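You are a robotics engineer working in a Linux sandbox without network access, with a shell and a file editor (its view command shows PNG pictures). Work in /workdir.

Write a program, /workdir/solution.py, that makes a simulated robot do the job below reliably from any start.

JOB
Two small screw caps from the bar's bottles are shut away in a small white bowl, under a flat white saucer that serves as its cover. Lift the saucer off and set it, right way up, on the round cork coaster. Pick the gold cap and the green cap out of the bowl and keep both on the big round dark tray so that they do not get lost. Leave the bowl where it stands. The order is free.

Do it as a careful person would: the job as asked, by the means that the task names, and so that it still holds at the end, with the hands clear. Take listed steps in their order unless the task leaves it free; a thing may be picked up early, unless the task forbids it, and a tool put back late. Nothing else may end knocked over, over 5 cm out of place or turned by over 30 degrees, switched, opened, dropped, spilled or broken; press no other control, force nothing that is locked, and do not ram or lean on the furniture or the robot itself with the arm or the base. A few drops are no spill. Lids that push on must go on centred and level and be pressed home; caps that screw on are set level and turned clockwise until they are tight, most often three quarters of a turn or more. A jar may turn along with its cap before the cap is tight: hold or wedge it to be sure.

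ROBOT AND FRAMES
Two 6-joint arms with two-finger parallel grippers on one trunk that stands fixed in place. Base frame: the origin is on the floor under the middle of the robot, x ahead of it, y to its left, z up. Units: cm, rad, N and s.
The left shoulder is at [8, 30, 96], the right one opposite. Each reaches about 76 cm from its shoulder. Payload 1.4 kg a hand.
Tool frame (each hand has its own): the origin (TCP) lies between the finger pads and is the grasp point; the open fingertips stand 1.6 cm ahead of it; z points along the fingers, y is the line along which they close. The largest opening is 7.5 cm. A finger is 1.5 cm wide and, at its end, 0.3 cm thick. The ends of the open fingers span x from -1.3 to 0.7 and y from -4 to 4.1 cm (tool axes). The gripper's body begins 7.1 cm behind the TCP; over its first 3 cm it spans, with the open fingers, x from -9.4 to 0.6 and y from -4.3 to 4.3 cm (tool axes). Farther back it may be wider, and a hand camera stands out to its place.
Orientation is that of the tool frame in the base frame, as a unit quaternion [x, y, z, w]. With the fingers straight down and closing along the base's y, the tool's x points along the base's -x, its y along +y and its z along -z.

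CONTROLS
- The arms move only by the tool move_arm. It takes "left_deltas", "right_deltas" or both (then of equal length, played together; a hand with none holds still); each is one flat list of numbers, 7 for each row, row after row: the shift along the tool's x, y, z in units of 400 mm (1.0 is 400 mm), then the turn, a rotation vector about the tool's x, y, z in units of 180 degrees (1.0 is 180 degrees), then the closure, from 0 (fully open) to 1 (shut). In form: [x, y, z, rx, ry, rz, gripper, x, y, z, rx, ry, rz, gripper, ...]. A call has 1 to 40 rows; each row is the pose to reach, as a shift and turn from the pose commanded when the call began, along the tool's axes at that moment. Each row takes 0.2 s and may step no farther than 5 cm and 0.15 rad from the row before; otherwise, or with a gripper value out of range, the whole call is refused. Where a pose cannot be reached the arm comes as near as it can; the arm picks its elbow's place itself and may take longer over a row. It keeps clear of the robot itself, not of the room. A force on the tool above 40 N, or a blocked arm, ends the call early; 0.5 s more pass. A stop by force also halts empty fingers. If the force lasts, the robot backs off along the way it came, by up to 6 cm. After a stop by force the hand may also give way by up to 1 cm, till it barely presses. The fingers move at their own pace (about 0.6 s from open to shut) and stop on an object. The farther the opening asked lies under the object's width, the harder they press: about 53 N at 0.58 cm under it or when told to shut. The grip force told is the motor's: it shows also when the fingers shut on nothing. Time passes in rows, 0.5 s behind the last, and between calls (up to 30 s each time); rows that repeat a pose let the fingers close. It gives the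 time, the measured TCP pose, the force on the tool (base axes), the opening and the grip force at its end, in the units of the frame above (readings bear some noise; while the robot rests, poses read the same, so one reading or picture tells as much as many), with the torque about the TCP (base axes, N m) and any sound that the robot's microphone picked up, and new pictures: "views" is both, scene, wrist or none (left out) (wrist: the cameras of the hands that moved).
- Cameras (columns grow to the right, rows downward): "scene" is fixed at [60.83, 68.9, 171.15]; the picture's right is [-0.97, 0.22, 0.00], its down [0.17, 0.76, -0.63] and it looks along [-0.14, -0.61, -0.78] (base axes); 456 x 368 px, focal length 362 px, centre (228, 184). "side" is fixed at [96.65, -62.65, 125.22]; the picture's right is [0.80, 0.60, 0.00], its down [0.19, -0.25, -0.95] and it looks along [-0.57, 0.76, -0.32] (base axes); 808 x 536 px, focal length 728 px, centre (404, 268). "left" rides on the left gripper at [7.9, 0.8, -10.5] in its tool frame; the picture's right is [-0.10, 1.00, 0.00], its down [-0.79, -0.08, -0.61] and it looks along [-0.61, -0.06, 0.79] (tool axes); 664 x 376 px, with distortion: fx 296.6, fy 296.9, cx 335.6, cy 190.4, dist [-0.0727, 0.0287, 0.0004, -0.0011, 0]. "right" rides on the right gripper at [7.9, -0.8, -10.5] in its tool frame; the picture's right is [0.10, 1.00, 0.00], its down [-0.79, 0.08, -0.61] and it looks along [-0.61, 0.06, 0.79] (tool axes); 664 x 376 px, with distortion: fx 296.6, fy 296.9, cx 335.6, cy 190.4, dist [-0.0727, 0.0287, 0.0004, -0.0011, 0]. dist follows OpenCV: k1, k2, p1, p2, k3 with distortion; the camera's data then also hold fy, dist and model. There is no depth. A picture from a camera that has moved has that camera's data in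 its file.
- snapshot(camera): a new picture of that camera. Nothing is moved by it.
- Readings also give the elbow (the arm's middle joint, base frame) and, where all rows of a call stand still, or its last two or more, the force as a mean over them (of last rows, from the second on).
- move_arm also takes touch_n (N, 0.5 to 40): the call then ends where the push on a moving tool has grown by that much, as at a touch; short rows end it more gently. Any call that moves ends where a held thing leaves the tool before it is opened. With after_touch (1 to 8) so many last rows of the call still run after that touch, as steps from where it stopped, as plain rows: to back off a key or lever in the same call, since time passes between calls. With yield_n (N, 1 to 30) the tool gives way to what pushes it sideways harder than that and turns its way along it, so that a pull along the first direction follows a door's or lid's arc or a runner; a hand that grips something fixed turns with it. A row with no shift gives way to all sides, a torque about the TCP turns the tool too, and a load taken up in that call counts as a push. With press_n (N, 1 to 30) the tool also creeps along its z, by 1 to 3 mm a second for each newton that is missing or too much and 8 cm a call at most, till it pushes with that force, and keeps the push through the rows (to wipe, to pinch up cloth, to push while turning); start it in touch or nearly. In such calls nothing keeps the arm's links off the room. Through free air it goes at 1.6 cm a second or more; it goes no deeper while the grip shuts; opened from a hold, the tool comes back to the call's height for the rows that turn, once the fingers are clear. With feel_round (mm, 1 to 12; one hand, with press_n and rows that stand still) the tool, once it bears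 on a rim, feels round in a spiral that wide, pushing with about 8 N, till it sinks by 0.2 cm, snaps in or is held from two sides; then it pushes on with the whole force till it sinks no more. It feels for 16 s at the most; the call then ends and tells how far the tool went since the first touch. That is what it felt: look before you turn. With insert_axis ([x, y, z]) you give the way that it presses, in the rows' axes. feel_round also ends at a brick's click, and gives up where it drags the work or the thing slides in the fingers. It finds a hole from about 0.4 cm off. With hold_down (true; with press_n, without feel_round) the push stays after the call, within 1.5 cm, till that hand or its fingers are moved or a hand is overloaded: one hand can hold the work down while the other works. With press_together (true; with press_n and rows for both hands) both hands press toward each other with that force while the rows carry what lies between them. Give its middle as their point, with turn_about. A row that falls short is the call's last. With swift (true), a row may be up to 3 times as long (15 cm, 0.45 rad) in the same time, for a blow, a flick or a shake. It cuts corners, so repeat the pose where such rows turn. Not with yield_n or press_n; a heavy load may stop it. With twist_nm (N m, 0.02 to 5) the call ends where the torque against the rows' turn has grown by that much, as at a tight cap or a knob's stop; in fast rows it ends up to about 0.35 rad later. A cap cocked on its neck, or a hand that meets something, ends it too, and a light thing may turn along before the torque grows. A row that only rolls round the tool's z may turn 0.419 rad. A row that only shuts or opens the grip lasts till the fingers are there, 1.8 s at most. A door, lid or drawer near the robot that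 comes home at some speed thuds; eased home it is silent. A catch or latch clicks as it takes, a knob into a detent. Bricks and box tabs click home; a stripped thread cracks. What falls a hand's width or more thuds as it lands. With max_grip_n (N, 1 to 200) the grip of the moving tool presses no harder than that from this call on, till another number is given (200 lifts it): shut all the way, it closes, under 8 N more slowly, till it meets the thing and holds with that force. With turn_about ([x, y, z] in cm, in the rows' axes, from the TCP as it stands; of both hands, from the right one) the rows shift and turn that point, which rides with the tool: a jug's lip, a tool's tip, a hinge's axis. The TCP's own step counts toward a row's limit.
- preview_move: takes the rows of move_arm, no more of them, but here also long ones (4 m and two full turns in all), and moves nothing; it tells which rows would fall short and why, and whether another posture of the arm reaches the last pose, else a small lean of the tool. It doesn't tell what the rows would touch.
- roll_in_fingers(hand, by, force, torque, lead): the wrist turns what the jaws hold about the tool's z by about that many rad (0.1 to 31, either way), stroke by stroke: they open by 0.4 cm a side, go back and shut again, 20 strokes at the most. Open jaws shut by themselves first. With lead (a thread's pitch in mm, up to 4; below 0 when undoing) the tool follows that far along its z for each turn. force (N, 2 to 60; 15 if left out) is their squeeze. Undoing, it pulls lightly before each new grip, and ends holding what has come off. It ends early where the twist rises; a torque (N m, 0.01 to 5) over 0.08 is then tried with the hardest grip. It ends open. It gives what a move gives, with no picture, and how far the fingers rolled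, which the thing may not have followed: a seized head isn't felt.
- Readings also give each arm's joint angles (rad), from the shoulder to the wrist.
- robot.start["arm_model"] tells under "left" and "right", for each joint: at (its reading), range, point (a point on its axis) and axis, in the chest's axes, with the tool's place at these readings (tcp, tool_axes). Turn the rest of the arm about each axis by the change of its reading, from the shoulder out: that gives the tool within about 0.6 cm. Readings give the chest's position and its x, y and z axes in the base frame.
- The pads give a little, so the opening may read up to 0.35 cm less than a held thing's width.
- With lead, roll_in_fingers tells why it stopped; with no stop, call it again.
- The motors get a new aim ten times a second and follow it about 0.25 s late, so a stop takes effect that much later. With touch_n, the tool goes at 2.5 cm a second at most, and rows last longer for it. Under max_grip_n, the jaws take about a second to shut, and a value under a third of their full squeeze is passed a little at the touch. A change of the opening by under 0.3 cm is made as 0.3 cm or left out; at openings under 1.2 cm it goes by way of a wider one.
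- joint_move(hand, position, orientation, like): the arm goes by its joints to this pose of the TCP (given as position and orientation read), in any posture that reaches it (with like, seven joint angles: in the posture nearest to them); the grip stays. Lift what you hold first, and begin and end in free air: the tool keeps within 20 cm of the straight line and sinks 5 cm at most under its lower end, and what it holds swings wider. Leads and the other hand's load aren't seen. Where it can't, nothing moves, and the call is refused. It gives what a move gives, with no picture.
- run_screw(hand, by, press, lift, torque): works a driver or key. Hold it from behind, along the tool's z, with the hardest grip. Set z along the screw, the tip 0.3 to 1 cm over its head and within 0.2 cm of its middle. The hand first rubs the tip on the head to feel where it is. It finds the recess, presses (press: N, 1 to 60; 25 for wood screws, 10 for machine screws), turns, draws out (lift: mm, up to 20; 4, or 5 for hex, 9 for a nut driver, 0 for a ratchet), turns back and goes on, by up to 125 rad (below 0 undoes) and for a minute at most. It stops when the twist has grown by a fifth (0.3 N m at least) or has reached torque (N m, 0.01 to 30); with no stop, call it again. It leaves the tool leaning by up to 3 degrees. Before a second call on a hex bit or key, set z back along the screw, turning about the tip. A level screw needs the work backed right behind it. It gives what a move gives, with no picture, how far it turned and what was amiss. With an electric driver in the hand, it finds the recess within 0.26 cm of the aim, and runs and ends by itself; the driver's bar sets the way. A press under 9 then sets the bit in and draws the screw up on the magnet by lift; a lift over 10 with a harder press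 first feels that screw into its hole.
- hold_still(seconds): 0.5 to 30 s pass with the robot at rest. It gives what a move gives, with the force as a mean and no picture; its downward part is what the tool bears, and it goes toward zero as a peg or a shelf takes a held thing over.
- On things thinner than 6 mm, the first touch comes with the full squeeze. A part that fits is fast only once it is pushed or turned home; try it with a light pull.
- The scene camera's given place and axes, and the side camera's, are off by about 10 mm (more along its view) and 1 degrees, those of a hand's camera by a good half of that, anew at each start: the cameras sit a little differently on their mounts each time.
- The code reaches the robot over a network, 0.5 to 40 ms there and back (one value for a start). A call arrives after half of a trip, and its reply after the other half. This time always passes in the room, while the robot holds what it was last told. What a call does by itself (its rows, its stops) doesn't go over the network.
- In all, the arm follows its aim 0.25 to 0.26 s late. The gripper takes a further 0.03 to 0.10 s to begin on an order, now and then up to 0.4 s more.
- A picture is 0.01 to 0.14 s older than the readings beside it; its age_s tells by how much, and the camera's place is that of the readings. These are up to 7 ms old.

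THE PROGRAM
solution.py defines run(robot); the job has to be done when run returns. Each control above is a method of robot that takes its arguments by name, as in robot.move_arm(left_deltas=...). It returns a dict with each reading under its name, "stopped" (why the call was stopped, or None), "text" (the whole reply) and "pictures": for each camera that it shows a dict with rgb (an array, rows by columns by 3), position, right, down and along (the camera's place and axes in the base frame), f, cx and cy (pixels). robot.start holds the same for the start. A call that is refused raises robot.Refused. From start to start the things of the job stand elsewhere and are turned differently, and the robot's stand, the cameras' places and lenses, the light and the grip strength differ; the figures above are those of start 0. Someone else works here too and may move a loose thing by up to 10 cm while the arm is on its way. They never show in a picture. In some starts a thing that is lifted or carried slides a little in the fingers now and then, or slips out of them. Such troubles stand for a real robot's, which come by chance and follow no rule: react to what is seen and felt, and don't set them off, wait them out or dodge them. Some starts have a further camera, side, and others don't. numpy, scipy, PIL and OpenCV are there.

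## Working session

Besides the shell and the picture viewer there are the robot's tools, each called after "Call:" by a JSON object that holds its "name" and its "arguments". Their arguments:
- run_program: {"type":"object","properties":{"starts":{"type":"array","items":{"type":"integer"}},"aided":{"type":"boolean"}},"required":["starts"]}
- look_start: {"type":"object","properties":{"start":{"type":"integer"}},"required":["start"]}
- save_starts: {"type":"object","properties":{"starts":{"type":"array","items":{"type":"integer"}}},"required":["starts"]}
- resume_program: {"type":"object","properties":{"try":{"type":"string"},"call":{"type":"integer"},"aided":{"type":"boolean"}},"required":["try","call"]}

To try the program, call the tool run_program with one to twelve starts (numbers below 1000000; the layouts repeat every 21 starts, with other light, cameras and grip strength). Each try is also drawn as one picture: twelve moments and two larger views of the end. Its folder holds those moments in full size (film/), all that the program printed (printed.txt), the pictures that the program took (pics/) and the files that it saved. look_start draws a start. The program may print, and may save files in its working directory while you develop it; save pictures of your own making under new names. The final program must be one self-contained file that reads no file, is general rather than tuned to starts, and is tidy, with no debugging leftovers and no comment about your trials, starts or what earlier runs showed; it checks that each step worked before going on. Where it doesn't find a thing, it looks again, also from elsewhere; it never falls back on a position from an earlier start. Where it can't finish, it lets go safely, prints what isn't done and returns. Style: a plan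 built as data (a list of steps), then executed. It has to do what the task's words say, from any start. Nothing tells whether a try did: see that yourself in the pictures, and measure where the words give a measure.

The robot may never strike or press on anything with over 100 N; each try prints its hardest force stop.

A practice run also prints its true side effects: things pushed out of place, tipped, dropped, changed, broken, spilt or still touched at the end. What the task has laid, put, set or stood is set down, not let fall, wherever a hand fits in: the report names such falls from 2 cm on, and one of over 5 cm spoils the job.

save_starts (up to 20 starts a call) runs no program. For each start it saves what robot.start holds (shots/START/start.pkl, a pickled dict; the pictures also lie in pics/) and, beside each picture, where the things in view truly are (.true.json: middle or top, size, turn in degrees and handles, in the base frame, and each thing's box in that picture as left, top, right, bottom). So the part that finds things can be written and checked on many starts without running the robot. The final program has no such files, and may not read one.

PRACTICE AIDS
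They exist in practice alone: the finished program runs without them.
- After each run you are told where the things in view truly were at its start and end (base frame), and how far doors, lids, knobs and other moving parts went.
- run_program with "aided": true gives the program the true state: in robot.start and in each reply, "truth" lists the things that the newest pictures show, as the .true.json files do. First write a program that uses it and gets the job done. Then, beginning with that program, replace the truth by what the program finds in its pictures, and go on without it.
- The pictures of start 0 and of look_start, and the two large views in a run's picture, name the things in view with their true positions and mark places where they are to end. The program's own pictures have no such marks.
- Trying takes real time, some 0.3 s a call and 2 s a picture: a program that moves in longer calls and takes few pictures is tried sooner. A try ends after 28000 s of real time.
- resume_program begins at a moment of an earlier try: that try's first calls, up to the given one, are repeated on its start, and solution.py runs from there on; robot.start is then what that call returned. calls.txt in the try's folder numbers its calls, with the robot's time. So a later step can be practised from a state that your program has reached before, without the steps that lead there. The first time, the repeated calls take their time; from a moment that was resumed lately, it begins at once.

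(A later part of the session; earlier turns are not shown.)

Call:
{"name": "run_program", "arguments": {"starts": [0,6,9,14]}}

```text
start 0: the program ran to its end; ended at 137 s after 73 calls; force stops 0; side effects: none; picture: runs/005_start0/film.png
truly, at the start (base frame, cm): lemon slice dish middle [63.0, 4.0, 93.8], turned 90.0 degrees; spare coaster middle [53.5, -24.4, 90.3], turned 94.0 degrees; round tray middle [54.7, 33.2, 91.2], turned -180.0 degrees; bar spoon middle [76.6, -29.5, 91.4], turned 91.0 degrees; top bar drawer unit drawer middle [69.5, -49.5, 77.7], slid to 0.0 (shut 0.0, open 47.5); lemon half middle [59.0, -61.5, 94.0], turned -170.0 degrees; berry bowl middle [63.0, 4.0, 91.4], turned 90.0 degrees; lemon half middle [53.0, -70.0, 94.0], turned 140.0 degrees; wooden board middle [56.5, -70.0, 91.1], turned 93.0 degrees; second bar drawer unit drawer middle [69.5, -49.5, 63.4], slid to 0.0 (shut 0.0, open 47.5); spirit measure middle [79.5, -12.5, 95.4], turned 90.0 degrees; shot glass middle [75.5, -56.5, 93.0], turned 90.0 degrees
truly, at the end (base frame, cm): lemon slice dish middle [63.0, 4.0, 93.8], turned 90.0 degrees; spare coaster middle [53.5, -24.4, 90.3], turned 94.0 degrees; round tray middle [54.7, 33.2, 91.2], turned -180.0 degrees; lemon half middle [59.0, -61.5, 94.0], turned -170.0 degrees; lemon half middle [53.0, -70.0, 94.0], turned 140.0 degrees; wooden board middle [56.5, -70.0, 91.1], turned 93.0 degrees; lemon half middle [60.0, -78.5, 94.0], turned 90.0 degrees
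truly, parts that move: top bar drawer unit drawer slides from 0 (shut) to 475 (open) mm: 0 at the start, 0 to 0 on the way, 0 at the end; second bar drawer unit drawer slides from 0 (shut) to 475 (open) mm: 0 at the start, 0 to 0 on the way, 0 at the end
own   6 err [-0.02 -0.05 -0.3 ] 0.30 lead [ 1. -1.  1. -1. -1.  1.] off [  4. -18.  14. -13.  -5.   4.] | []
far    23 err [-0.07 -0.09  0.24] 0.26 lead [-1. -1. -1.  1.  1.  1.] off [ -1. -11.  -6.   5.   5.   9.] | []
near   9 err [-0.13  0.01 -0.4 ] 0.42 lead [ 1.  1.  1. -1. -1.  1.] off [ 5. 12.  1. -6. -7.  5.] | []
at     6 err [ 0.02 -0.12  0.02] 0.13 lead [ 1.  1. -1. -1. -1.  1.] off [  7.  10. -13.  -8. -10.   8.] | []
fix    2 err [-0.02 -0.01 -0.03] 0.04 lead [ 1.   0.2 -0.5  0.4 -1.   1. ] off [ 4.  1. -5.  2. -6.  2.] | []
side   2 err [-0.07 -0.02 -0.43] 0.44 lead [ 1. -1.  1. -1. -1.  1.] off [  7. -14.   1.  -0. -13.   6.] | []
fwd    3 err [-0.01  0.05  0.02] 0.05 lead [-1.  1. -1.  1. -1. -1.] off [ -3.  15. -19.  15.  -7.  -3.] | []
dn     2 err [-0.09 -0.03 -0.73] 0.74 lead [-1. -1.  1. -1. -1. -1.] off [ -2. -25.  14. -16.  -5.  -2.] | []
up     3 err [0.02 0.03 0.12] 0.13 lead [-0.3 -1.  -1.   1.  -1.   0.1] off [ -2. -15.  -4.   2.  -3.   0.] | []
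lift   5 err [-0.01 -0.13 -0.27] 0.30 lead [-1.  -1.  -1.   1.   0.2 -1. ] off [ -0. -18. -14.  10.  -1.  -5.] | []
swing  13 err [-0.14 -0.03 -0.39] 0.42 lead [ 1. -1.  1. -1. -1.  1.] off [  6. -17.  11. -15. -10.   5.] | []
down   5 err [-0.11  0.03 -0.06] 0.13 lead [ 1.  -0.2  1.  -1.  -1.   1. ] off [ 4.  2.  6. -7. -9.  6.] | []
park   33 err [-0.02 -0.1  -0.02] 0.10 lead [ 1.  1. -1.  1. -1. -1.] off [  9.   9. -10.   4. -11.  -2.] | []
pre    8 err [ 0.03 -0.06  0.04] 0.08 lead [ 1.   1.  -1.   1.  -1.  -0.1] off [ 4.  4. -0. -0. -4.  6.] | []
time_s: 135.0
left_position: [40.68, 54.14, 112.18]
left_orientation: [-0.293, 0.921, 0.077, 0.245]
left_force: [-4.0, -4.0, -5.3]
left_moment: [0.09, -0.1, 0.0]
left_opening: 7.49
left_grasp_force: 0.0
left_joint angles: [-0.607, 0.503, 0.0, 0.614, 1.504, 1.573, 0.007]
left_elbow: [18.1, 38.39, 119.1]
left hand out of reach, approached as far as the arm can: row 3 (row 3: joint 4 at its end (1 is at the shoulder); short by 2.0 cm and 0.0 rad)
right_position: [30.64, -47.35, 106.06]
right_orientation: [0.298, 0.939, -0.052, 0.166]
right_force: [-0.4, 0.7, -0.9]
right_moment: [-0.03, 0.0, -0.01]
right_opening: 7.49
right_grasp_force: 0.1
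right_joint angles: [-0.614, 0.002, 0.0, 1.497, 1.293, 1.569, 0.0]
right_elbow: [7.69, -31.21, 122.4]
left joints allow a turn about the tool's z of: [2.094, -2.094]
chest position: [0.0, -0.0, 96.01]
chest axes: [[1.0, 0.0, 0.0], [0.0, 1.0, 0.0], [0.0, 0.0, 1.0]]
[27.66, 45.06, 111.7] [ 37.16  51.87 111.89]

start 6: the program ran to its end; ended at 137 s after 73 calls; force stops 0; side effects: none; picture: runs/005_start6/film.png
truly, at the start (base frame, cm): lemon slice dish middle [63.0, -6.0, 93.8], turned 90.0 degrees; spare coaster middle [67.3, -30.7, 90.3], turned 76.0 degrees; round tray middle [55.5, 23.7, 91.2], turned -85.0 degrees; berry bowl middle [63.0, -6.0, 91.4], turned 90.0 degrees; bar spoon middle [76.6, -39.5, 91.4], turned 91.0 degrees; spirit measure middle [79.5, -22.5, 95.4], turned 90.0 degrees; top bar drawer unit drawer middle [69.5, -59.5, 77.7], slid to 0.0 (shut 0.0, open 47.5); right glass cupboard door middle [49.7, 44.6, 51.0], turned to 0.0 degrees (shut 0.0, open 108.0)
truly, at the end (base frame, cm): lemon slice dish middle [63.0, -6.0, 93.8], turned 90.0 degrees; spare coaster middle [67.3, -30.7, 90.3], turned 76.0 degrees; round tray middle [55.5, 23.7, 91.2], turned -85.0 degrees; lemon half middle [59.0, -71.5, 94.0], turned -170.0 degrees; lemon half middle [53.0, -80.0, 94.0], turned 140.0 degrees; wooden board middle [56.5, -80.0, 91.1], turned 93.0 degrees
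truly, parts that move: top bar drawer unit drawer slides from 0 (shut) to 475 (open) mm: 0 at the start, 0 to 0 on the way, 0 at the end; right glass cupboard door turns from 0 (shut) to 108 (open) degrees: 0 at the start, 0 to 0 on the way, 0 at the end
  3.] | []
down   6 err [-0.03 -0.1  -0.34] 0.36 lead [ 1.  -1.   1.  -1.  -1.   0.5] off [  5. -13.   5.  -3.  -5.   1.] | []
far    23 err [ 0.   -0.01  0.24] 0.24 lead [-1. -1. -1.  1.  1.  1.] off [ -3. -12.  -6.   7.   4.   8.] | []
near   9 err [-0.16  0.04 -0.47] 0.49 lead [ 1.  1.  1. -1. -1.  1.] off [ 4. 15. -6. -1. -5.  2.] | []
at     6 err [ 0.11 -0.    0.26] 0.28 lead [ 1.  1. -1. -1. -1.  1.] off [  2.  11.  -4. -16.  -2.   5.] | []
fix    2 err [ 0.06 -0.04 -0.26] 0.27 lead [ 0.3  0.4  1.  -1.  -0.2  1. ] off [ 1.  1. 10. -4. -0.  8.] | []
side   2 err [-0.33  0.14 -0.8 ] 0.88 lead [ 1.  -1.   1.   0.9 -1.   1. ] off [  2. -16.  -1.   5.  -1.   1.] | []
fwd    3 err [-0.   -0.01  0.16] 0.16 lead [-1.  1. -1.  1.  1. -1.] off [-4.  6.  5. -8.  8. -4.] | []
dn     2 err [-0.1   0.04 -0.37] 0.38 lead [-1. -1.  1. -1.  1. -1.] off [ -4. -13.   6.  -9.   7.  -4.] | []
up     3 err [-0.01 -0.    0.23] 0.23 lead [-1. -1. -1.  1.  1. -1.] off [ -4. -12.  -3.  -0.   8.  -6.] | []
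lift   5 err [-0.07 -0.09 -0.15] 0.19 lead [-1. -1. -1.  1.  1. -1.] off [ -2. -16.  -9.   3.   7.  -5.] | []
swing  13 err [-0.11 -0.05 -0.31] 0.33 lead [ 1. -1.  1. -1. -1.  1.] off [  5. -10.   1.  -3.  -7.   6.] | []
down   6 err [-0.15 -0.08 -0.31] 0.35 lead [ 1.  1.  1. -1. -1.  1.] off [ 5. 14.  1. -4. -3.  5.] | []
park   33 err [ 0.05 -0.02  0.01] 0.05 lead [ 1.  1. -1.  1. -1. -1.] off [ 4.  6. -7.  5. -2. -7.] | []
pre    7 err [-0.07  0.07 -0.1 ] 0.14 lead [ 1.   1.  -1.   1.  -0.1 -1. ] off [ -2.  11. -16.  11.   5.  -4.] | []
time_s: 135.0
left_position: [41.24, 54.7, 112.24]
left_orientation: [-0.291, 0.919, 0.078, 0.255]
left_force: [-5.5, -4.1, -8.2]
left_moment: [0.22, -0.28, 0.02]
left_opening: 7.5
left_grasp_force: 0.1
left_joint angles: [-0.613, 0.517, 0.0, 0.599, 1.484, 1.567, 0.002]
left_elbow: [18.31, 38.71, 118.9]
left hand out of reach, approached as far as the arm can: row 3 (row 3: joint 4 at its end (1 is at the shoulder); short by 2.1 cm and 0.0 rad)
right_position: [30.74, -47.3, 106.11]
right_orientation: [0.296, 0.939, -0.053, 0.166]
right_force: [0.0, 0.4, 0.2]
right_moment: [-0.03, -0.04, 0.02]
right_opening: 7.5
right_grasp_force: 0.0
right_joint angles: [-0.609, 0.002, 0.0, 1.496, 1.293, 1.573, 0.0]
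right_elbow: [7.7, -31.19, 122.4]
left joints allow a turn about the tool's z of: [2.094, -2.094]
chest position: [0.0, -0.0, 95.99]
chest axes: [[1.0, 0.0, 0.0], [0.0, 1.0, 0.0], [0.0, 0.0, 1.0]]
[27.55, 45.0, 111.63] [ 37.13  51.91 111.89]

start 9: the program ran to its end; ended at 141 s after 73 calls; force stops 0; side effects: none; picture: runs/005_start9/film.png
truly, at the start (base frame, cm): lemon slice dish middle [53.0, -11.0, 93.8], turned 90.0 degrees; spare coaster middle [46.4, -32.1, 90.3], turned 86.0 degrees; round tray middle [45.3, 15.2, 91.2], turned -91.0 degrees; berry bowl middle [53.0, -11.0, 91.4], turned 90.0 degrees; right glass cupboard door middle [39.7, 39.6, 51.0], turned to 0.0 degrees (shut 0.0, open 108.0); spirit measure middle [69.5, -27.5, 95.4], turned 90.0 degrees; bar spoon middle [66.6, -44.5, 91.4], turned 91.0 degrees; cut rocks glass middle [70.0, -5.0, 95.8], turned 80.0 degrees
truly, at the end (base frame, cm): lemon slice dish middle [53.0, -11.0, 93.8], turned 90.0 degrees; spare coaster middle [46.4, -32.1, 90.3], turned 86.0 degrees; round tray middle [45.3, 15.2, 91.2], turned -91.0 degrees; lemon half middle [49.0, -76.5, 94.0], turned -170.0 degrees; bar spoon middle [66.6, -44.5, 91.4], turned 91.0 degrees; lemon half middle [43.0, -85.0, 94.0], turned 140.0 degrees; top bar drawer unit drawer middle [59.5, -64.5, 77.7], slid to 0.0 (shut 0.0, open 47.5); wooden board middle [46.5, -85.0, 91.1], turned 93.0 degrees; berry bowl middle [53.0, -11.0, 91.4], turned 90.0 degrees; spirit measure middle [69.5, -27.5, 95.4], turned 90.0 degrees; shot glass middle [65.5, -71.5, 93.0], turned 90.0 degrees; steel shaker middle [74.5, -37.5, 99.8], turned 90.0 degrees
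truly, parts that move: right glass cupboard door turns from 0 (shut) to 108 (open) degrees: 0 at the start, 0 to 0 on the way, 0 at the end; top bar drawer unit drawer slides from 0 (shut) to 475 (open) mm: 0 at the start, 0 to 0 on the way, 0 at the end
  -5.   6.] | []
down   6 err [-0.07  0.   -0.32] 0.33 lead [ 1. -1.  1. -1. -1.  1.] off [  4. -13.   6.  -6.  -7.   5.] | []
far    23 err [-0.02  0.02  0.15] 0.15 lead [-1. -1. -1.  1.  1.  1.] off [ -3. -14.  -5.   5.   2.  10.] | []
near   9 err [-0.14  0.01 -0.32] 0.35 lead [ 1.  1.  1. -1. -1.  1.] off [ 4. 16. -3. -1. -3.  9.] | []
at     6 err [ 0.15 -0.05  0.22] 0.27 lead [ 1.  1. -1. -1. -1.  1.] off [  4.  15. -15.  -1.  -7.   4.] | []
fix    2 err [ 0.03 -0.03  0.14] 0.15 lead [ 1.  1. -1.  1. -1.  1.] off [ 4. 11. -8.  8. -7.  6.] | []
side   2 err [-0.1  -0.03 -0.49] 0.50 lead [ 1. -1.  1. -1. -1.  1.] off [  5. -15.   1.  -2.  -8.  11.] | []
fwd    3 err [ 0.06 -0.04  0.05] 0.09 lead [-1.   1.  -1.   1.  -0.2  0.2] off [-3.  5.  2. -2.  1. -1.] | []
dn     2 err [-0.11  0.06 -0.68] 0.69 lead [-1. -1.  1. -1.  1. -1.] off [ -2. -19.   5.  -8.   1.  -2.] | []
up     3 err [-0.02  0.02  0.25] 0.25 lead [-0.6 -1.  -1.   1.  -0.7 -0.1] off [ -3. -10.  -6.   2.   2.  -0.] | []
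lift   5 err [-0.02 -0.01 -0.09] 0.09 lead [-1. -1. -1.  1.  1. -1.] off [ -4. -13. -15.  10.   7.  -6.] | []
swing  13 err [-0.14 -0.05 -0.33] 0.36 lead [ 1. -1.  1. -1. -1.  1.] off [  5. -13.   7. -11.  -6.   9.] | []
down   6 err [-0.06  0.01 -0.22] 0.23 lead [ 1.   0.9  1.  -1.  -1.   1. ] off [ 1. 12.  4. -2.  1.  3.] | []
park   33 err [ 0.04 -0.01 -0.01] 0.04 lead [ 1.  1. -1.  1. -1. -1.] off [ 6.  6. -7.  5. -7. -9.] | []
pre    7 err [ 0.03 -0.23  0.1 ] 0.25 lead [ 1.  1. -1.  1. -1. -1.] off [ 7. 12. -9.  5. -1. -0.] | []
time_s: 138.6
left_position: [41.64, 54.82, 112.22]
left_orientation: [-0.291, 0.917, 0.08, 0.259]
left_force: [4.9, 3.2, 4.9]
left_moment: [0.17, -0.2, -0.01]
left_opening: 7.5
left_grasp_force: 0.1
left_joint angles: [-0.609, 0.527, 0.0, 0.588, 1.478, 1.569, 0.007]
left_elbow: [18.49, 38.69, 118.8]
left hand out of reach, approached as far as the arm can: row 3 (row 3: joint 4 at its end (1 is at the shoulder); short by 1.8 cm and 0.0 rad)
right_position: [30.67, -47.38, 105.97]
right_orientation: [0.294, 0.94, -0.051, 0.164]
right_force: [-0.2, 1.9, -1.7]
right_moment: [-0.07, -0.02, -0.01]
right_opening: 7.5
right_grasp_force: 0.1
right_joint angles: [-0.614, 0.005, 0.0, 1.497, 1.293, 1.567, -0.007]
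right_elbow: [7.71, -31.19, 122.39]
left joints allow a turn about the tool's z of: [2.094, -2.094]
chest position: [0.0, 0.01, 96.01]
chest axes: [[1.0, 0.0, 0.0], [0.0, 1.0, 0.0], [0.0, 0.0, 1.0]]
[27.61, 45.14, 111.98] [ 37.17  51.87 111.89]

start 14: the program ran to its end; ended at 140 s after 73 calls; force stops 0; side effects: none; picture: runs/005_start14/film.png
truly, at the start (base frame, cm): lemon slice dish middle [58.0, -6.0, 93.8], turned 90.0 degrees; spare coaster middle [46.9, -27.6, 90.3], turned -66.0 degrees; round tray middle [50.0, 30.8, 91.2], turned -1.0 degrees; berry bowl middle [58.0, -6.0, 91.4], turned 90.0 degrees; bar spoon middle [71.6, -39.5, 91.4], turned 91.0 degrees; spirit measure middle [74.5, -22.5, 95.4], turned 90.0 degrees
truly, at the end (base frame, cm): lemon slice dish middle [58.0, -6.0, 93.8], turned 90.0 degrees; spare coaster middle [46.9, -27.6, 90.3], turned -66.0 degrees; round tray middle [50.0, 30.8, 91.2], turned -1.0 degrees; lemon half middle [54.0, -71.5, 94.0], turned -170.0 degrees; wooden board middle [51.5, -80.0, 91.1], turned 93.0 degrees
truly, parts that move: top bar drawer unit drawer slides from 0 (shut) to 475 (open) mm: 0 at the start, 0 to 0 on the way, 0 at the end; kitchen scale tare button slides from 0 (shut) to 2 (open) mm: -0 at the start, -0 to -0 on the way, -0 at the end
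 -6.  4.] | []
down   6 err [-0.05 -0.02 -0.37] 0.37 lead [ 1. -1.  1. -1. -1.  1.] off [  4. -16.   9.  -9.  -8.   6.] | []
far    23 err [-0.04  0.06  0.3 ] 0.31 lead [-1. -1. -1.  1.  1.  1.] off [-4. -8. -9.  7.  5.  5.] | []
near   9 err [-0.24  0.1  -0.78] 0.82 lead [ 1.  1.  1. -1. -1.  1.] off [  3.   5.   5. -17.  -4.   7.] | []
at     5 err [ 0.14 -0.15  0.19] 0.28 lead [ 1.  1. -1. -1. -1.  1.] off [  3.   8.  -1. -14.  -1.   7.] | []
fix    2 err [ 0.06 -0.   -0.21] 0.22 lead [ 1.  -1.   1.  -1.   0.6  1. ] off [  3. -15.  10.  -5.   2.   3.] | []
side   2 err [-0.14  0.04 -0.54] 0.56 lead [ 1.  -1.   1.   0.5 -1.   1. ] off [  3. -17.   6.   5.  -4.   3.] | []
fwd    3 err [0.03 0.03 0.19] 0.19 lead [-1.  1. -1.  1.  1. -1.] off [-4. 11. -5.  3.  7. -7.] | []
dn     2 err [-0.04  0.03 -0.69] 0.69 lead [-1. -1.  1. -1.  1. -1.] off [ -4. -24.  12. -14.   6.  -6.] | []
up     3 err [0.03 0.02 0.12] 0.13 lead [-1. -1. -1.  1.  1. -1.] off [ -4. -16.  -1.  -1.   5.  -7.] | []
lift   5 err [ 0.08  0.02 -0.06] 0.10 lead [-1. -1. -1.  1.  1. -1.] off [ -5. -15. -11.  10.   7.  -9.] | []
swing  13 err [ 0.01 -0.04 -0.4 ] 0.40 lead [ 1. -1.  1. -1. -1.  1.] off [  2. -17.   9.  -8.   2.   1.] | []
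down   5 err [-0.05  0.09 -0.17] 0.20 lead [ 0.4 -0.3  1.  -1.   1.  -0.7] off [ 2. -5.  8. -7. -3. -1.] | []
park   33 err [ 0.08 -0.01 -0.02] 0.08 lead [ 1.  1. -1.  1. -1. -1.] off [ 6.  2. -4.  2. -7. -2.] | []
pre    7 err [ 0.05 -0.02  0.01] 0.06 lead [ 1.   1.  -1.   1.  -1.  -0.2] off [ 4.  3. -0.  1. -2. -1.] | []
time_s: 137.6
left_position: [40.63, 54.18, 112.15]
left_orientation: [-0.291, 0.923, 0.076, 0.241]
left_force: [-4.2, -2.6, -4.0]
left_moment: [0.06, -0.09, 0.02]
left_opening: 7.49
left_grasp_force: 0.1
left_joint angles: [-0.609, 0.52, 0.0, 0.586, 1.525, 1.571, 0.0]
left_elbow: [18.39, 38.69, 118.89]
left hand out of reach, approached as far as the arm can: row 3 (row 3: joint 4 at its end (1 is at the shoulder); short by 2.1 cm and 0.0 rad)
right_position: [30.63, -47.33, 106.01]
right_orientation: [0.297, 0.939, -0.053, 0.164]
right_force: [-0.8, 0.9, 0.1]
right_moment: [-0.06, 0.0, -0.01]
right_opening: 7.49
right_grasp_force: 0.1
right_joint angles: [-0.613, 0.002, 0.0, 1.497, 1.295, 1.573, 0.0]
right_elbow: [7.7, -31.21, 122.4]
left joints allow a turn about the tool's z of: [2.094, -2.094]
chest position: [0.01, 0.0, 96.0]
chest axes: [[1.0, 0.0, 0.0], [0.0, 1.0, 0.0], [0.0, 0.0, 1.0]]
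[27.54, 45.01, 111.83] [ 37.17  51.87 111.89]
```

```bash
cd /workdir; ls; ls dev; cat dev/plan0.py
```

```text
dev
mont.py
pics
runs
shots
solution.py
start0
summ.py
an1.py
an2.py
e1.py
e2.py
e3.py
exlib.py
fing.pkl
fing.py
kin.py
mm.py
plan0.py
t1.py
t2.py
t3.py
vis0.py
import numpy as np
from scipy.spatial.transform import Rotation
UP=np.array([0,0,1.]); COUNTER=90.0
def unit(v):
    v=np.asarray(v,float); return v/np.linalg.norm(v,axis=-1,keepdims=True)
def rotv(v): return Rotation.from_rotvec(v).as_matrix()
def vecr(R): return Rotation.from_matrix(R).as_rotvec()
def heading(a): return np.stack([np.cos(a),np.sin(a),np.zeros_like(a)],-1)
def frame(yaw,tilt,roll=0.0):
    yaw,tilt,roll=np.broadcast_arrays(yaw,tilt,roll)
    ang=np.stack([yaw,np.pi-tilt,roll],-1)
    return Rotation.from_euler('ZYZ',ang).as_matrix()
class Reach:
    def __init__(s,m,chest):
        pt=np.array(m['point'])+chest; ax=np.array(m['axis']); at=np.array(m['at']); s.rng=np.array(m['range'])
        T=np.array(m['tool_axes']); s.base=pt[0]*[1,1,0]; s.sh=np.array([np.linalg.norm((pt[1]-pt[0])[:2]),pt[1,2]])
        s.L1=np.linalg.norm(pt[3]-pt[1]); s.L2=np.linalg.norm(pt[4]-pt[3])
        W=pt[6]+ax[6]*np.dot(pt[5]-pt[6],ax[6]); s.L3=np.linalg.norm(W-pt[4])
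        s.w=T@(W-np.array(m['tcp'])-chest)
        s.bend=at[3]-np.arccos(np.dot(unit(pt[3]-pt[1]),unit(pt[4]-pt[3])))
    def solve(s,p,R):
        W=p+R@s.w-s.base; az=np.arctan2(W[...,1],W[...,0]); e=heading(az); l=np.cross(UP,e); z=R[...,2]
        pitch=np.arctan2(np.sum(z*e,-1),-z[...,2]); swing=np.arcsin(np.clip(np.sum(z*l,-1),-1,1))
        r=np.hypot(W[...,0],W[...,1])-s.L3*np.sin(pitch)-s.sh[0]; h=W[...,2]+s.L3*np.cos(pitch)-s.sh[1]
        d=np.hypot(r,h)
        elbow=np.arccos(np.clip((d*d-s.L1**2-s.L2**2)/(2*s.L1*s.L2),-1,1))
        q1=np.arctan2(r,h)-np.arctan2(s.L2*np.sin(elbow),s.L1+s.L2*np.cos(elbow)); q3=elbow+s.bend
        q4=np.pi-pitch-q1-q3
        x0=-e*np.cos(pitch)[...,None]-UP*np.sin(pitch)[...,None]
        roll=np.arctan2(-np.sum(R[...,1]*x0,-1),np.sum(R[...,0]*x0,-1))
        return d,np.stack([az,q1,q3,q4,swing,roll],-1)
    def margin(s,p,R):
        d,q=s.solve(p,R); r=s.rng
        return np.min([s.L1+s.L2-d,10*(q[...,1]-r[1,0]),10*(r[3,1]-q[...,2]),10*(r[4,1]-np.abs(q[...,3])),10*(1.2-np.abs(q[...,4])),10*(r[6,1]-np.abs(q[...,5]))],0)
def line(a,b,n): return np.linspace(a,b,n)
def hand_points(w,cam):
    e=[line([.55,0,1.6],[.75,0,-1.5],9),line([.55,.3,1.6],[.75,.6,-1.5],9),line([.75,.6,-1.5],[.9,2,-5.3],9),line([.75,0,-1.5],[.9,0,-6.4],9),line([.9,2,-5.3],[.9,2,-7],3),
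       line([.55,.3,1.6],[-.95,.3,1.6],4),line([-.95,0,1.6],[-4.6,0,-3.9],12),line([-.95,.3,1.6],[-4.6,1.5,-3.9],12)]
    f=np.vstack(e)+[0,w/2,0]
    body=np.array([[x,y,z] for x in np.linspace(-9.4,.6,6) for y in np.linspace(-4.6,4.6,5) for z in(-7.1,-10)])
    box=cam+1.4*np.array([[x,y,z] for x in(-1,0,1) for y in(-1,0,1) for z in(-1,0,1) if abs(x)+abs(y)+abs(z)>0])/np.array([[np.sqrt(abs(x)+abs(y)+abs(z))**.7] for x in(-1,0,1) for y in(-1,0,1) for z in(-1,0,1) if abs(x)+abs(y)+abs(z)>0])
    return np.vstack([f,f*[1,-1,1]]),np.vstack([body,box])
SH={'bowl':(5.6,5.15,4.3,2.9,.5),'tray':(17.5,16.9,15.8,2.4,.3),'saucer':(6.8,0,0,1.8,0),'coaster':(5,0,0,.6,0),'cap':(1.55,0,0,2,0)}
def gap(P,kind,c):
    ro,ri,rf,H,fl=SH[kind]; r=np.hypot(P[...,0]-c[0],P[...,1]-c[1]); z=P[...,2]-c[2]
    dr=r-ro
    if ri: dr=np.maximum(dr,np.interp(z,[fl,H],[rf,ri])-r)
    dz=z-H; d=np.where((dr>0)&(dz>0),np.hypot(dr,dz),np.maximum(dr,dz))
    return d
def clearance(p,R,pts,world):
    P=p[...,None,:]+pts@np.swapaxes(R,-1,-2)
    return np.min([gap(P,k,c).min(-1) for k,c in world],0),P[...,2].min(-1)-COUNTER
def cap_pose(c,yaw,tilt,fwd=0.45,low=0.4):
    R=frame(yaw,tilt); p=c-fwd*heading(yaw)+UP*(low+.55*np.sin(tilt)+1.6*np.cos(tilt))[...,None]
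    return p,R
def plan_cap(arms,c,world,tray,verbose=False):
    best=None
    for h,a in arms.items():
        az=np.arctan2(*(c-a.base)[1::-1]); cam=np.array([7.9,.8 if h=='left' else -.8,-10.5])
        for tilt in np.radians(np.arange(24,54,2.)):
            yaw=az+np.radians(np.arange(-60,61,5.)); t=np.full_like(yaw,tilt)
            p,R=cap_pose(c,yaw,t); m=np.minimum(a.margin(p,R),a.margin(p+UP*4-heading(yaw)*1.5,R)+.3)
            f,b=hand_points(4.8,cam); cf,_=clearance(p,R,f,world); cb,ct=clearance(p,R,b,world)
            sc=3*np.minimum(cf,.6)+np.minimum(np.minimum(cb,ct),2)+1.5*np.minimum(m,1.8)-2*tilt-.3*np.abs(yaw-az)-100*(m<.4)
            i=sc.argmax()
            if m[i]<.4: continue
            pl=plan_drop(h,a,tilt,world,tray)
            if best is None or sc[i]+pl[0]>best[0]: best=(sc[i]+pl[0],h,yaw[i],tilt,dict(cf=cf[i],cb=cb[i],ct=ct[i],m=m[i]),pl)
    return best
def plan_drop(h,a,tilt,world,tray):
    cam=np.array([7.9,.8 if h=='left' else -.8,-10.5])
    g=np.array([[x,y,0] for x in np.arange(-12,12.1,1.5) for y in np.arange(-12,12.1,1.5) if np.hypot(x,y)<=12.5])
    g=np.repeat(g,3,0); c=tray+g+[0,0,.3]; yaw=np.arctan2(*(c-a.base).T[1::-1])+np.tile([0,-.3,.3],len(g)//3)
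    p,R=cap_pose(c,yaw,np.full_like(yaw,tilt)); m=np.minimum(a.margin(p,R),a.margin(p+UP*4-heading(yaw)*1.5,R)+.3)
    f,b=hand_points(4.8,cam); cf,_=clearance(p,R,f[::3],world); cb,ct=clearance(p,R,b,world)
    off=np.linalg.norm(g,axis=1)
    sc=np.minimum(cf,2.5)+np.minimum(cb,2.5)+1.5*np.minimum(m,1.8)-.012*off**2-100*(m<.4)-.2*np.tile([0,1,1],len(g)//3)
    i=sc.argmax(); return sc[i],c[i],yaw[i],dict(cf=cf[i],cb=cb[i],m=m[i],off=off[i])
```

```bash
cd /workdir; cat dev/e3.py; echo ------; cat dev/vis0.py; echo ------; cat dev/fing.py
```

```text
import pickle
np.set_printoptions(precision=2,suppress=True,linewidth=200)
def fk(s,q):
    az,q1,q3,q4,sw,roll=q; e=heading(az); fore=q1+q3-s.bend; pitch=np.pi-q1-q3-q4
    r=s.sh[0]+s.L1*np.sin(q1)+s.L2*np.sin(fore)+s.L3*np.sin(pitch); h=s.sh[1]+s.L1*np.cos(q1)+s.L2*np.cos(fore)-s.L3*np.cos(pitch)
    R=frame(az,pitch)@rotv([-sw,0,0])@rotv([0,0,roll])
    return s.base+e*r+UP*h-R@s.w,R
class A:
    def __init__(s,robot,h):
        s.robot=robot;s.h=h;s.r=robot.start;s.k=Reach(robot.start['arm_model'][h],np.array(robot.start['chest position']))
        s.cmd=s.pose(); s.lead=np.zeros(6); s.D=np.array([.003,.012,.014,.011,.004,.004]); s.log=[]
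        print('fk check',fk(s.k,s.k.solve(*s.cmd)[1])[0]-s.cmd[0],vecr(fk(s.k,s.k.solve(*s.cmd)[1])[1]@s.cmd[1].T))
    def pose(s): return np.array(s.r[s.h+'_position']),Rotation.from_quat(s.r[s.h+'_orientation']).as_matrix()
    def go(s,p,R,step=2.5,gain=1,tag='',dither=0):
        p0,R0=s.pose(); w=vecr(R0.T@R); n=int(max(2,np.ceil(1.5*max(np.linalg.norm(p-p0)/step,np.linalg.norm(w)/.11))+1))
        q0=s.k.solve(p0,R0)[1]; qp=q0; rows=[]; pc,Rc=s.cmd
        for k in range(1,n+1):
            t=k/n; t=t*t*(3-2*t); q=s.k.solve(p0+(p-p0)*t,R0@rotv(w*t))[1]
            s.lead=np.clip(s.lead+(q-qp)/.002,-1,1); qp=q
            c=fk(s.k,q+gain*s.D*s.lead); rows.append(np.r_[Rc.T@(c[0]-pc)/40,vecr(Rc.T@c[1])/np.pi,0])
        s.r=s.robot.move_arm(**{s.h+'_deltas':np.concatenate(rows).tolist()}); s.cmd=c
        p1,R1=s.pose(); qm=s.k.solve(p1,R1)[1]; off=s.k.solve(*c)[1]-qm
        s.log.append((tag,s.lead.copy(),q-q0,off,qm,p1-p))
        print(f'{tag:6s}',n,'err',p1-p,'%.2f'%np.linalg.norm(p1-p),'lead',s.lead.round(1),'off',(1000*off).round(0),'|',[l for l in s.r['text'].split('\n') if 'reach' in l])
def run(robot):
    L=[]
    for h,sg in(('right',-1),('left',1)):
        a=A(robot,h); p,R=a.pose(); a.go(np.r_[p[:2],101],R,tag='up')
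        b=a.k.base
        for r,tilt,roll in((45,30,0),(57,42,0),(54,34,sg*90)):
            yaw=-sg*.3; u=heading(yaw); R=frame(yaw+sg*.15,np.radians(tilt),np.radians(roll)); P=b+u*r+UP*99; z=R[:,2]
            for tag,Q,st in(('far',P-z*10,2.5),('near',P-z*3,1.5),('at',P,1),('fix',P,1),('side',P+np.cross(UP,u)*.5,1),('fwd',P+u*.4,1),('dn',P-UP*.3,1),('up',P+UP*.3,1),('lift',P+UP*2.5-u,1),('swing',b+heading(yaw+sg*.3)*(r-3)+UP*101,2),('down',b+heading(yaw+sg*.3)*(r-3)+UP*98,1)):
                a.go(Q,R,st,tag=tag)
        yaw=np.radians(35*sg); a.go(b+heading(yaw)*30+UP*106,frame(yaw,.35),tag='park')
        L.append(a.log)
    # beyond reach and back
    P=b+heading(yaw)*50+UP*112; a.go(P-heading(yaw)*12,frame(yaw,.5),tag='pre')
    d=a.cmd[1].T@(heading(yaw)*16)
    r=robot.move_arm(left_deltas=np.concatenate([np.r_[d*k/8/40,0,0,0,0] for k in range(1,9)]).tolist()); print(r['text'])
    r=robot.move_arm(left_deltas=np.concatenate([np.r_[-d*k/8/40,0,0,0,0] for k in range(1,9)]).tolist()); print(r['left_position'],a.cmd[0])
    pickle.dump(L,open('log.pkl','wb'))
------
from kin import *
import cv2
from scipy.ndimage import map_coordinates, gaussian_filter
from scipy.optimize import least_squares
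UP=np.array([0,0,1.])
class Cam:
    def __init__(s,p):
        s.rgb=p['rgb']; s.p=np.array(p['position'],float)
        u,_,vt=np.linalg.svd(np.c_[p['right'],p['down'],p['along']]); s.R=u@vt
        s.f=np.array([p['f'],p.get('fy',p['f'])]); s.c=np.array([p['cx'],p['cy']])
        s.k=np.array(p.get('dist',np.zeros(5)),float)
    def proj(s,P):
        q=(np.asarray(P)-s.p)@s.R; x=q[...,0]/q[...,2]; y=q[...,1]/q[...,2]
        k1,k2,p1,p2,k3=s.k; r=x*x+y*y; g=1+r*(k1+r*(k2+r*k3))
        return np.stack([x*g+2*p1*x*y+p2*(r+2*x*x),y*g+p1*(r+2*y*y)+2*p2*x*y],-1)*s.f+s.c-0.5
def ring(c,r,n,a):
    n=unit(n); e1=unit(np.cross([0,1,0],n)); e2=np.cross(n,e1)
    return c+r*(np.cos(a)[:,None]*e1+np.sin(a)[:,None]*e2)
def fit(cam,c,r,spans=(25,12,6,3),sign=1):
    g=gaussian_filter(cam.rgb.astype(float).mean(2),0.7)
    x=np.r_[c,0,0]; a=np.linspace(0,2*np.pi,120,endpoint=False)
    for L in spans:
        f=lambda x,a:cam.proj(ring(x[:3],r,[x[3],x[4],1],a))
        u=f(x,a); t=f(x,a+.01)-u; n=np.c_[t[:,1],-t[:,0]]; n/=np.linalg.norm(n,axis=1)[:,None]
        n*=np.sign(np.mean(np.sum(n*(u-u.mean(0)),1)))
        s=np.arange(-L,L+.01,.25); P=u[:,None]+s[None,:,None]*n[:,None]
        v=map_coordinates(g,[P[...,1],P[...,0]],order=1,mode='nearest')
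        d=-np.gradient(v,axis=1)*sign; i=d.argmax(1); e=u+s[i][:,None]*n; w=d.max(1)>1.5
        sol=least_squares(lambda x:np.r_[np.sum((f(x,a)-e)*n,1)[w],x[3:]*(30 if L>10 else 1)],x,loss='cauchy',f_scale=L/6); x=sol.x
    return x,e,np.mean(np.abs(sol.fun)<0.7),f(x,a)
------
from vis0 import *
import pickle,os
np.set_printoptions(precision=2,suppress=True,linewidth=200)
def toolcam(r,h):
    cam=Cam(r['pictures'][h]);p=np.array(r[h+'_position']);R=Rot.from_quat(r[h+'_orientation']).as_matrix()
    cam.p=R.T@(cam.p-p); cam.R=R.T@cam.R; cam.w=r[h+'_opening']; return cam
groups=[]
for s in sorted(map(int,os.listdir('../shots'))):
    d=pickle.load(open(f'../shots/{s}/start.pkl','rb'))
    for h in('left','right'):
        if s==2 and h=='right': continue
        groups.append((s,h,[toolcam(d,h)]))
log=pickle.load(open('../runs/003_start2/log.pkl','rb'))
groups.append((2,'right',[toolcam(r,'right') for t,c,r in log if t in('v0','v1','v3','v5','open','back','b1')]))
NOM={}
for h in('left','right'):
    cs=[g[2][0] for g in groups if g[1]==h]
    NOM[h]=(np.median([c.p for c in cs],0),Rot.from_matrix([c.R for c in cs]).mean().as_matrix())
    print(h,NOM[h][0],NOM[h][1].round(4).tolist(), np.degrees(np.std([vecr(c.R@NOM[h][1].T) for c in cs],0)))
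def setcam(c,h,x): c.p=NOM[h][0]+x[:3]; c.R=rotv(x[3:])@NOM[h][1]
def back(c,px,ax,val):
    K=np.array([[c.f[0],0,c.c[0]-.5],[0,c.f[1],c.c[1]-.5],[0,0,1]])
    d=c.R@np.r_[cv2.undistortPoints(np.array([[px]],float),K,c.k)[0,0],1]
    return c.p+d*(val-c.p[ax])/d[ax]
V0=np.array([[0.1,4.0,1.6],[0.65,4.13,-1.75],[0.65,5.7,-5.3],[0.65,5.7,-6.4],[0.1,3.75,1.6],[-1.1,3.75,1.6],[-4.6,3.75,-3.9]])
SEG=[(0,1,8),(1,2,14),(4,5,4),(5,6,14),(0,4,1)]
def samples(V,w):
    P=[];T=[]
    for sg in(1,-1):
        W=(V+[0,(w-7.5)/2,0])*[1,sg,1]
        for a,b,n in SEG:
            for k in range(n):
                t=(k+.7)/(n+.4) if n>1 else .5
                P.append(W[a]+(W[b]-W[a])*t); T.append(unit(W[b]-W[a]))
    return np.array(P),np.array(T)
def normals(c,P,T):
    u=c.proj(P); t=c.proj(P+.01*T)-u; n=np.c_[t[:,1],-t[:,0]]; return u,n/np.linalg.norm(n,axis=1)[:,None]
def grads(c,sig):
    g=np.sqrt(c.rgb.astype(np.float32)+4); g=cv2.GaussianBlur(g,(0,0),sig)
    return cv2.Sobel(g,cv2.CV_32F,1,0)/8,cv2.Sobel(g,cv2.CV_32F,0,1)/8
def coarse(cs,h,V):
    a=np.arange(-1.6,1.61,.1); G=np.stack(np.meshgrid(a,a,a),-1).reshape(-1,3); S=0
    for c in cs:
        setcam(c,h,np.zeros(6)); P,T=samples(V,c.w); u,n=normals(c,P,T); gx,gy=grads(c,1.5)
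        U=np.round(c.proj(P[None]-G[:,None])).astype(int); X=U[...,0].clip(0,663);Y=U[...,1].clip(0,375)
        m=np.linalg.norm(gx[Y,X]*n[:,0,None]+gy[Y,X]*n[:,1,None],axis=-1)-np.linalg.norm(gx[Y,X]*n[:,1,None]-gy[Y,X]*n[:,0,None],axis=-1)
        S=S+(m/(np.abs(m)+0.15)).mean(1)
    i=S.argmax(); return np.r_[G[i],0,0,0],S[i]/len(cs)
def edges(c,V,L):
    P,T=samples(V,c.w); u,n=normals(c,P,T)
    g=cv2.GaussianBlur(c.rgb.astype(np.float32),(0,0),0.8)
    s=np.arange(-L,L+.01,.25); Q=(u[:,None]+s[None,:,None]*n[:,None]).astype(np.float32)
    v=cv2.remap(g,Q[...,0],Q[...,1],cv2.INTER_LINEAR,borderMode=cv2.BORDER_REPLICATE)
    d=np.linalg.norm(np.gradient(v,axis=1),axis=2); i=d.argmax(1)
    ok=(d.max(1)>1.0)&(i>0)&(i<len(s)-1)&(u[:,1]<372)
    return u+s[i][:,None]*n,n,ok
PR=np.array([.55]*3+[np.radians(.55)]*3)
def resid(cs,h,V,x,E):
    out=[]
    for c,(e,n,ok) in zip(cs,E):
        setcam(c,h,x); out.append(np.sum((c.proj(samples(V,c.w)[0])-e)*n,1)[ok])
    return np.concatenate(out)
def refine(cs,h,V,x,Ls=(5,3,2)):
    for L in Ls:
        for c in cs: setcam(c,h,x)
        E=[edges(c,V,L) for c in cs]
        sol=least_squares(lambda x:np.r_[resid(cs,h,V,x,E),0.5*x/PR],x,loss='soft_l1',f_scale=.5); x=sol.x
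    return x,E,sol.fun[:-6]
if __name__=='__main__':
  V=V0.copy(); X=[coarse(cs,h,V) for s,h,cs in groups]; sc=[x[1] for x in X]; X=[x[0] for x in X]
  for it in range(4):
    out=[refine(cs,h,V,x,(5,3,2) if it<2 else (3,2)) for (s,h,cs),x in zip(groups,X)]; X=[o[0] for o in out]
    q=np.array([np.mean(np.abs(o[2])<.7) for o in out]); print('q',np.sort(q)[:8],q.mean())
    free=[(0,0),(0,1),(1,0),(1,1),(1,2),(2,0),(2,1),(4,0),(5,0),(5,2),(6,0)]
    def mk(v):
        W=V.copy()
        for (i,j),a in zip(free,v): W[i,j]+=a
        W[4,0]=W[0,0]
        return W
    nf=len(free); N=len(groups)
    # Gauss-Newton bundle
    v=np.zeros(nf); Xa=np.array(X)
    for k in range(3):
        H=np.zeros((nf+6*N,nf+6*N)); b=np.zeros(nf+6*N)
        for gi,((s,h,cs),o) in enumerate(zip(groups,out)):
            if q[gi]<0.5: 
                idx=np.arange(nf+6*gi,nf+6*gi+6); H[idx,idx]+=1; continue
            f=lambda z:resid(cs,h,mk(z[:nf]),z[nf:],o[1])
            z=np.r_[v,Xa[gi]]; r=f(z); J=np.array([(f(z+1e-4*e)-r)/1e-4 for e in np.eye(len(z))]).T
            w=1/(1+(r/.5)**2)/.5**2; idx=np.r_[np.arange(nf),nf+6*gi+np.arange(6)]
            H[np.ix_(idx,idx)]+=J.T@(J*w[:,None]); b[idx]-=J.T@(r*w)
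            H[idx[nf:],idx[nf:]]+=1/PR**2; b[idx[nf:]]-=Xa[gi]/PR**2
        H[np.arange(nf),np.arange(nf)]+=1/.1**2; b[:nf]-=v/.1**2
        d=np.linalg.solve(H,b); v+=d[:nf]; Xa+=d[nf:].reshape(N,6)
    V=mk(v); X=list(Xa); print(V.round(3).tolist()); print(Xa.mean(0)*[1,1,1,57,57,57],Xa.std(0)*[1,1,1,57,57,57])
  ims=[]
  for (s,h,cs),x,qq,s0 in zip(groups,X,q,sc):
    if qq<0.8 or s in(0,2,11): print(s,h,x*[1,1,1,57,57,57],round(qq,2),round(s0,2))
  for gi in np.argsort(q)[:6]:
    s,h,cs=groups[gi]; c=cs[0]; setcam(c,h,X[gi]); im=c.rgb[:,:,::-1].copy()
    for k in c.proj(samples(V,c.w)[0]): cv2.circle(im,tuple(np.round(k).astype(int)),1,(0,0,255),-1)
    ims.append(im[100:,60:600])
  cv2.imwrite('/tmp/a.png',np.vstack([np.hstack(ims[i:i+3]) for i in (0,3)]))
  pickle.dump((V,{(s,h):x for (s,h,_),x in zip(groups,X)}),open('fing.pkl','wb'))
```

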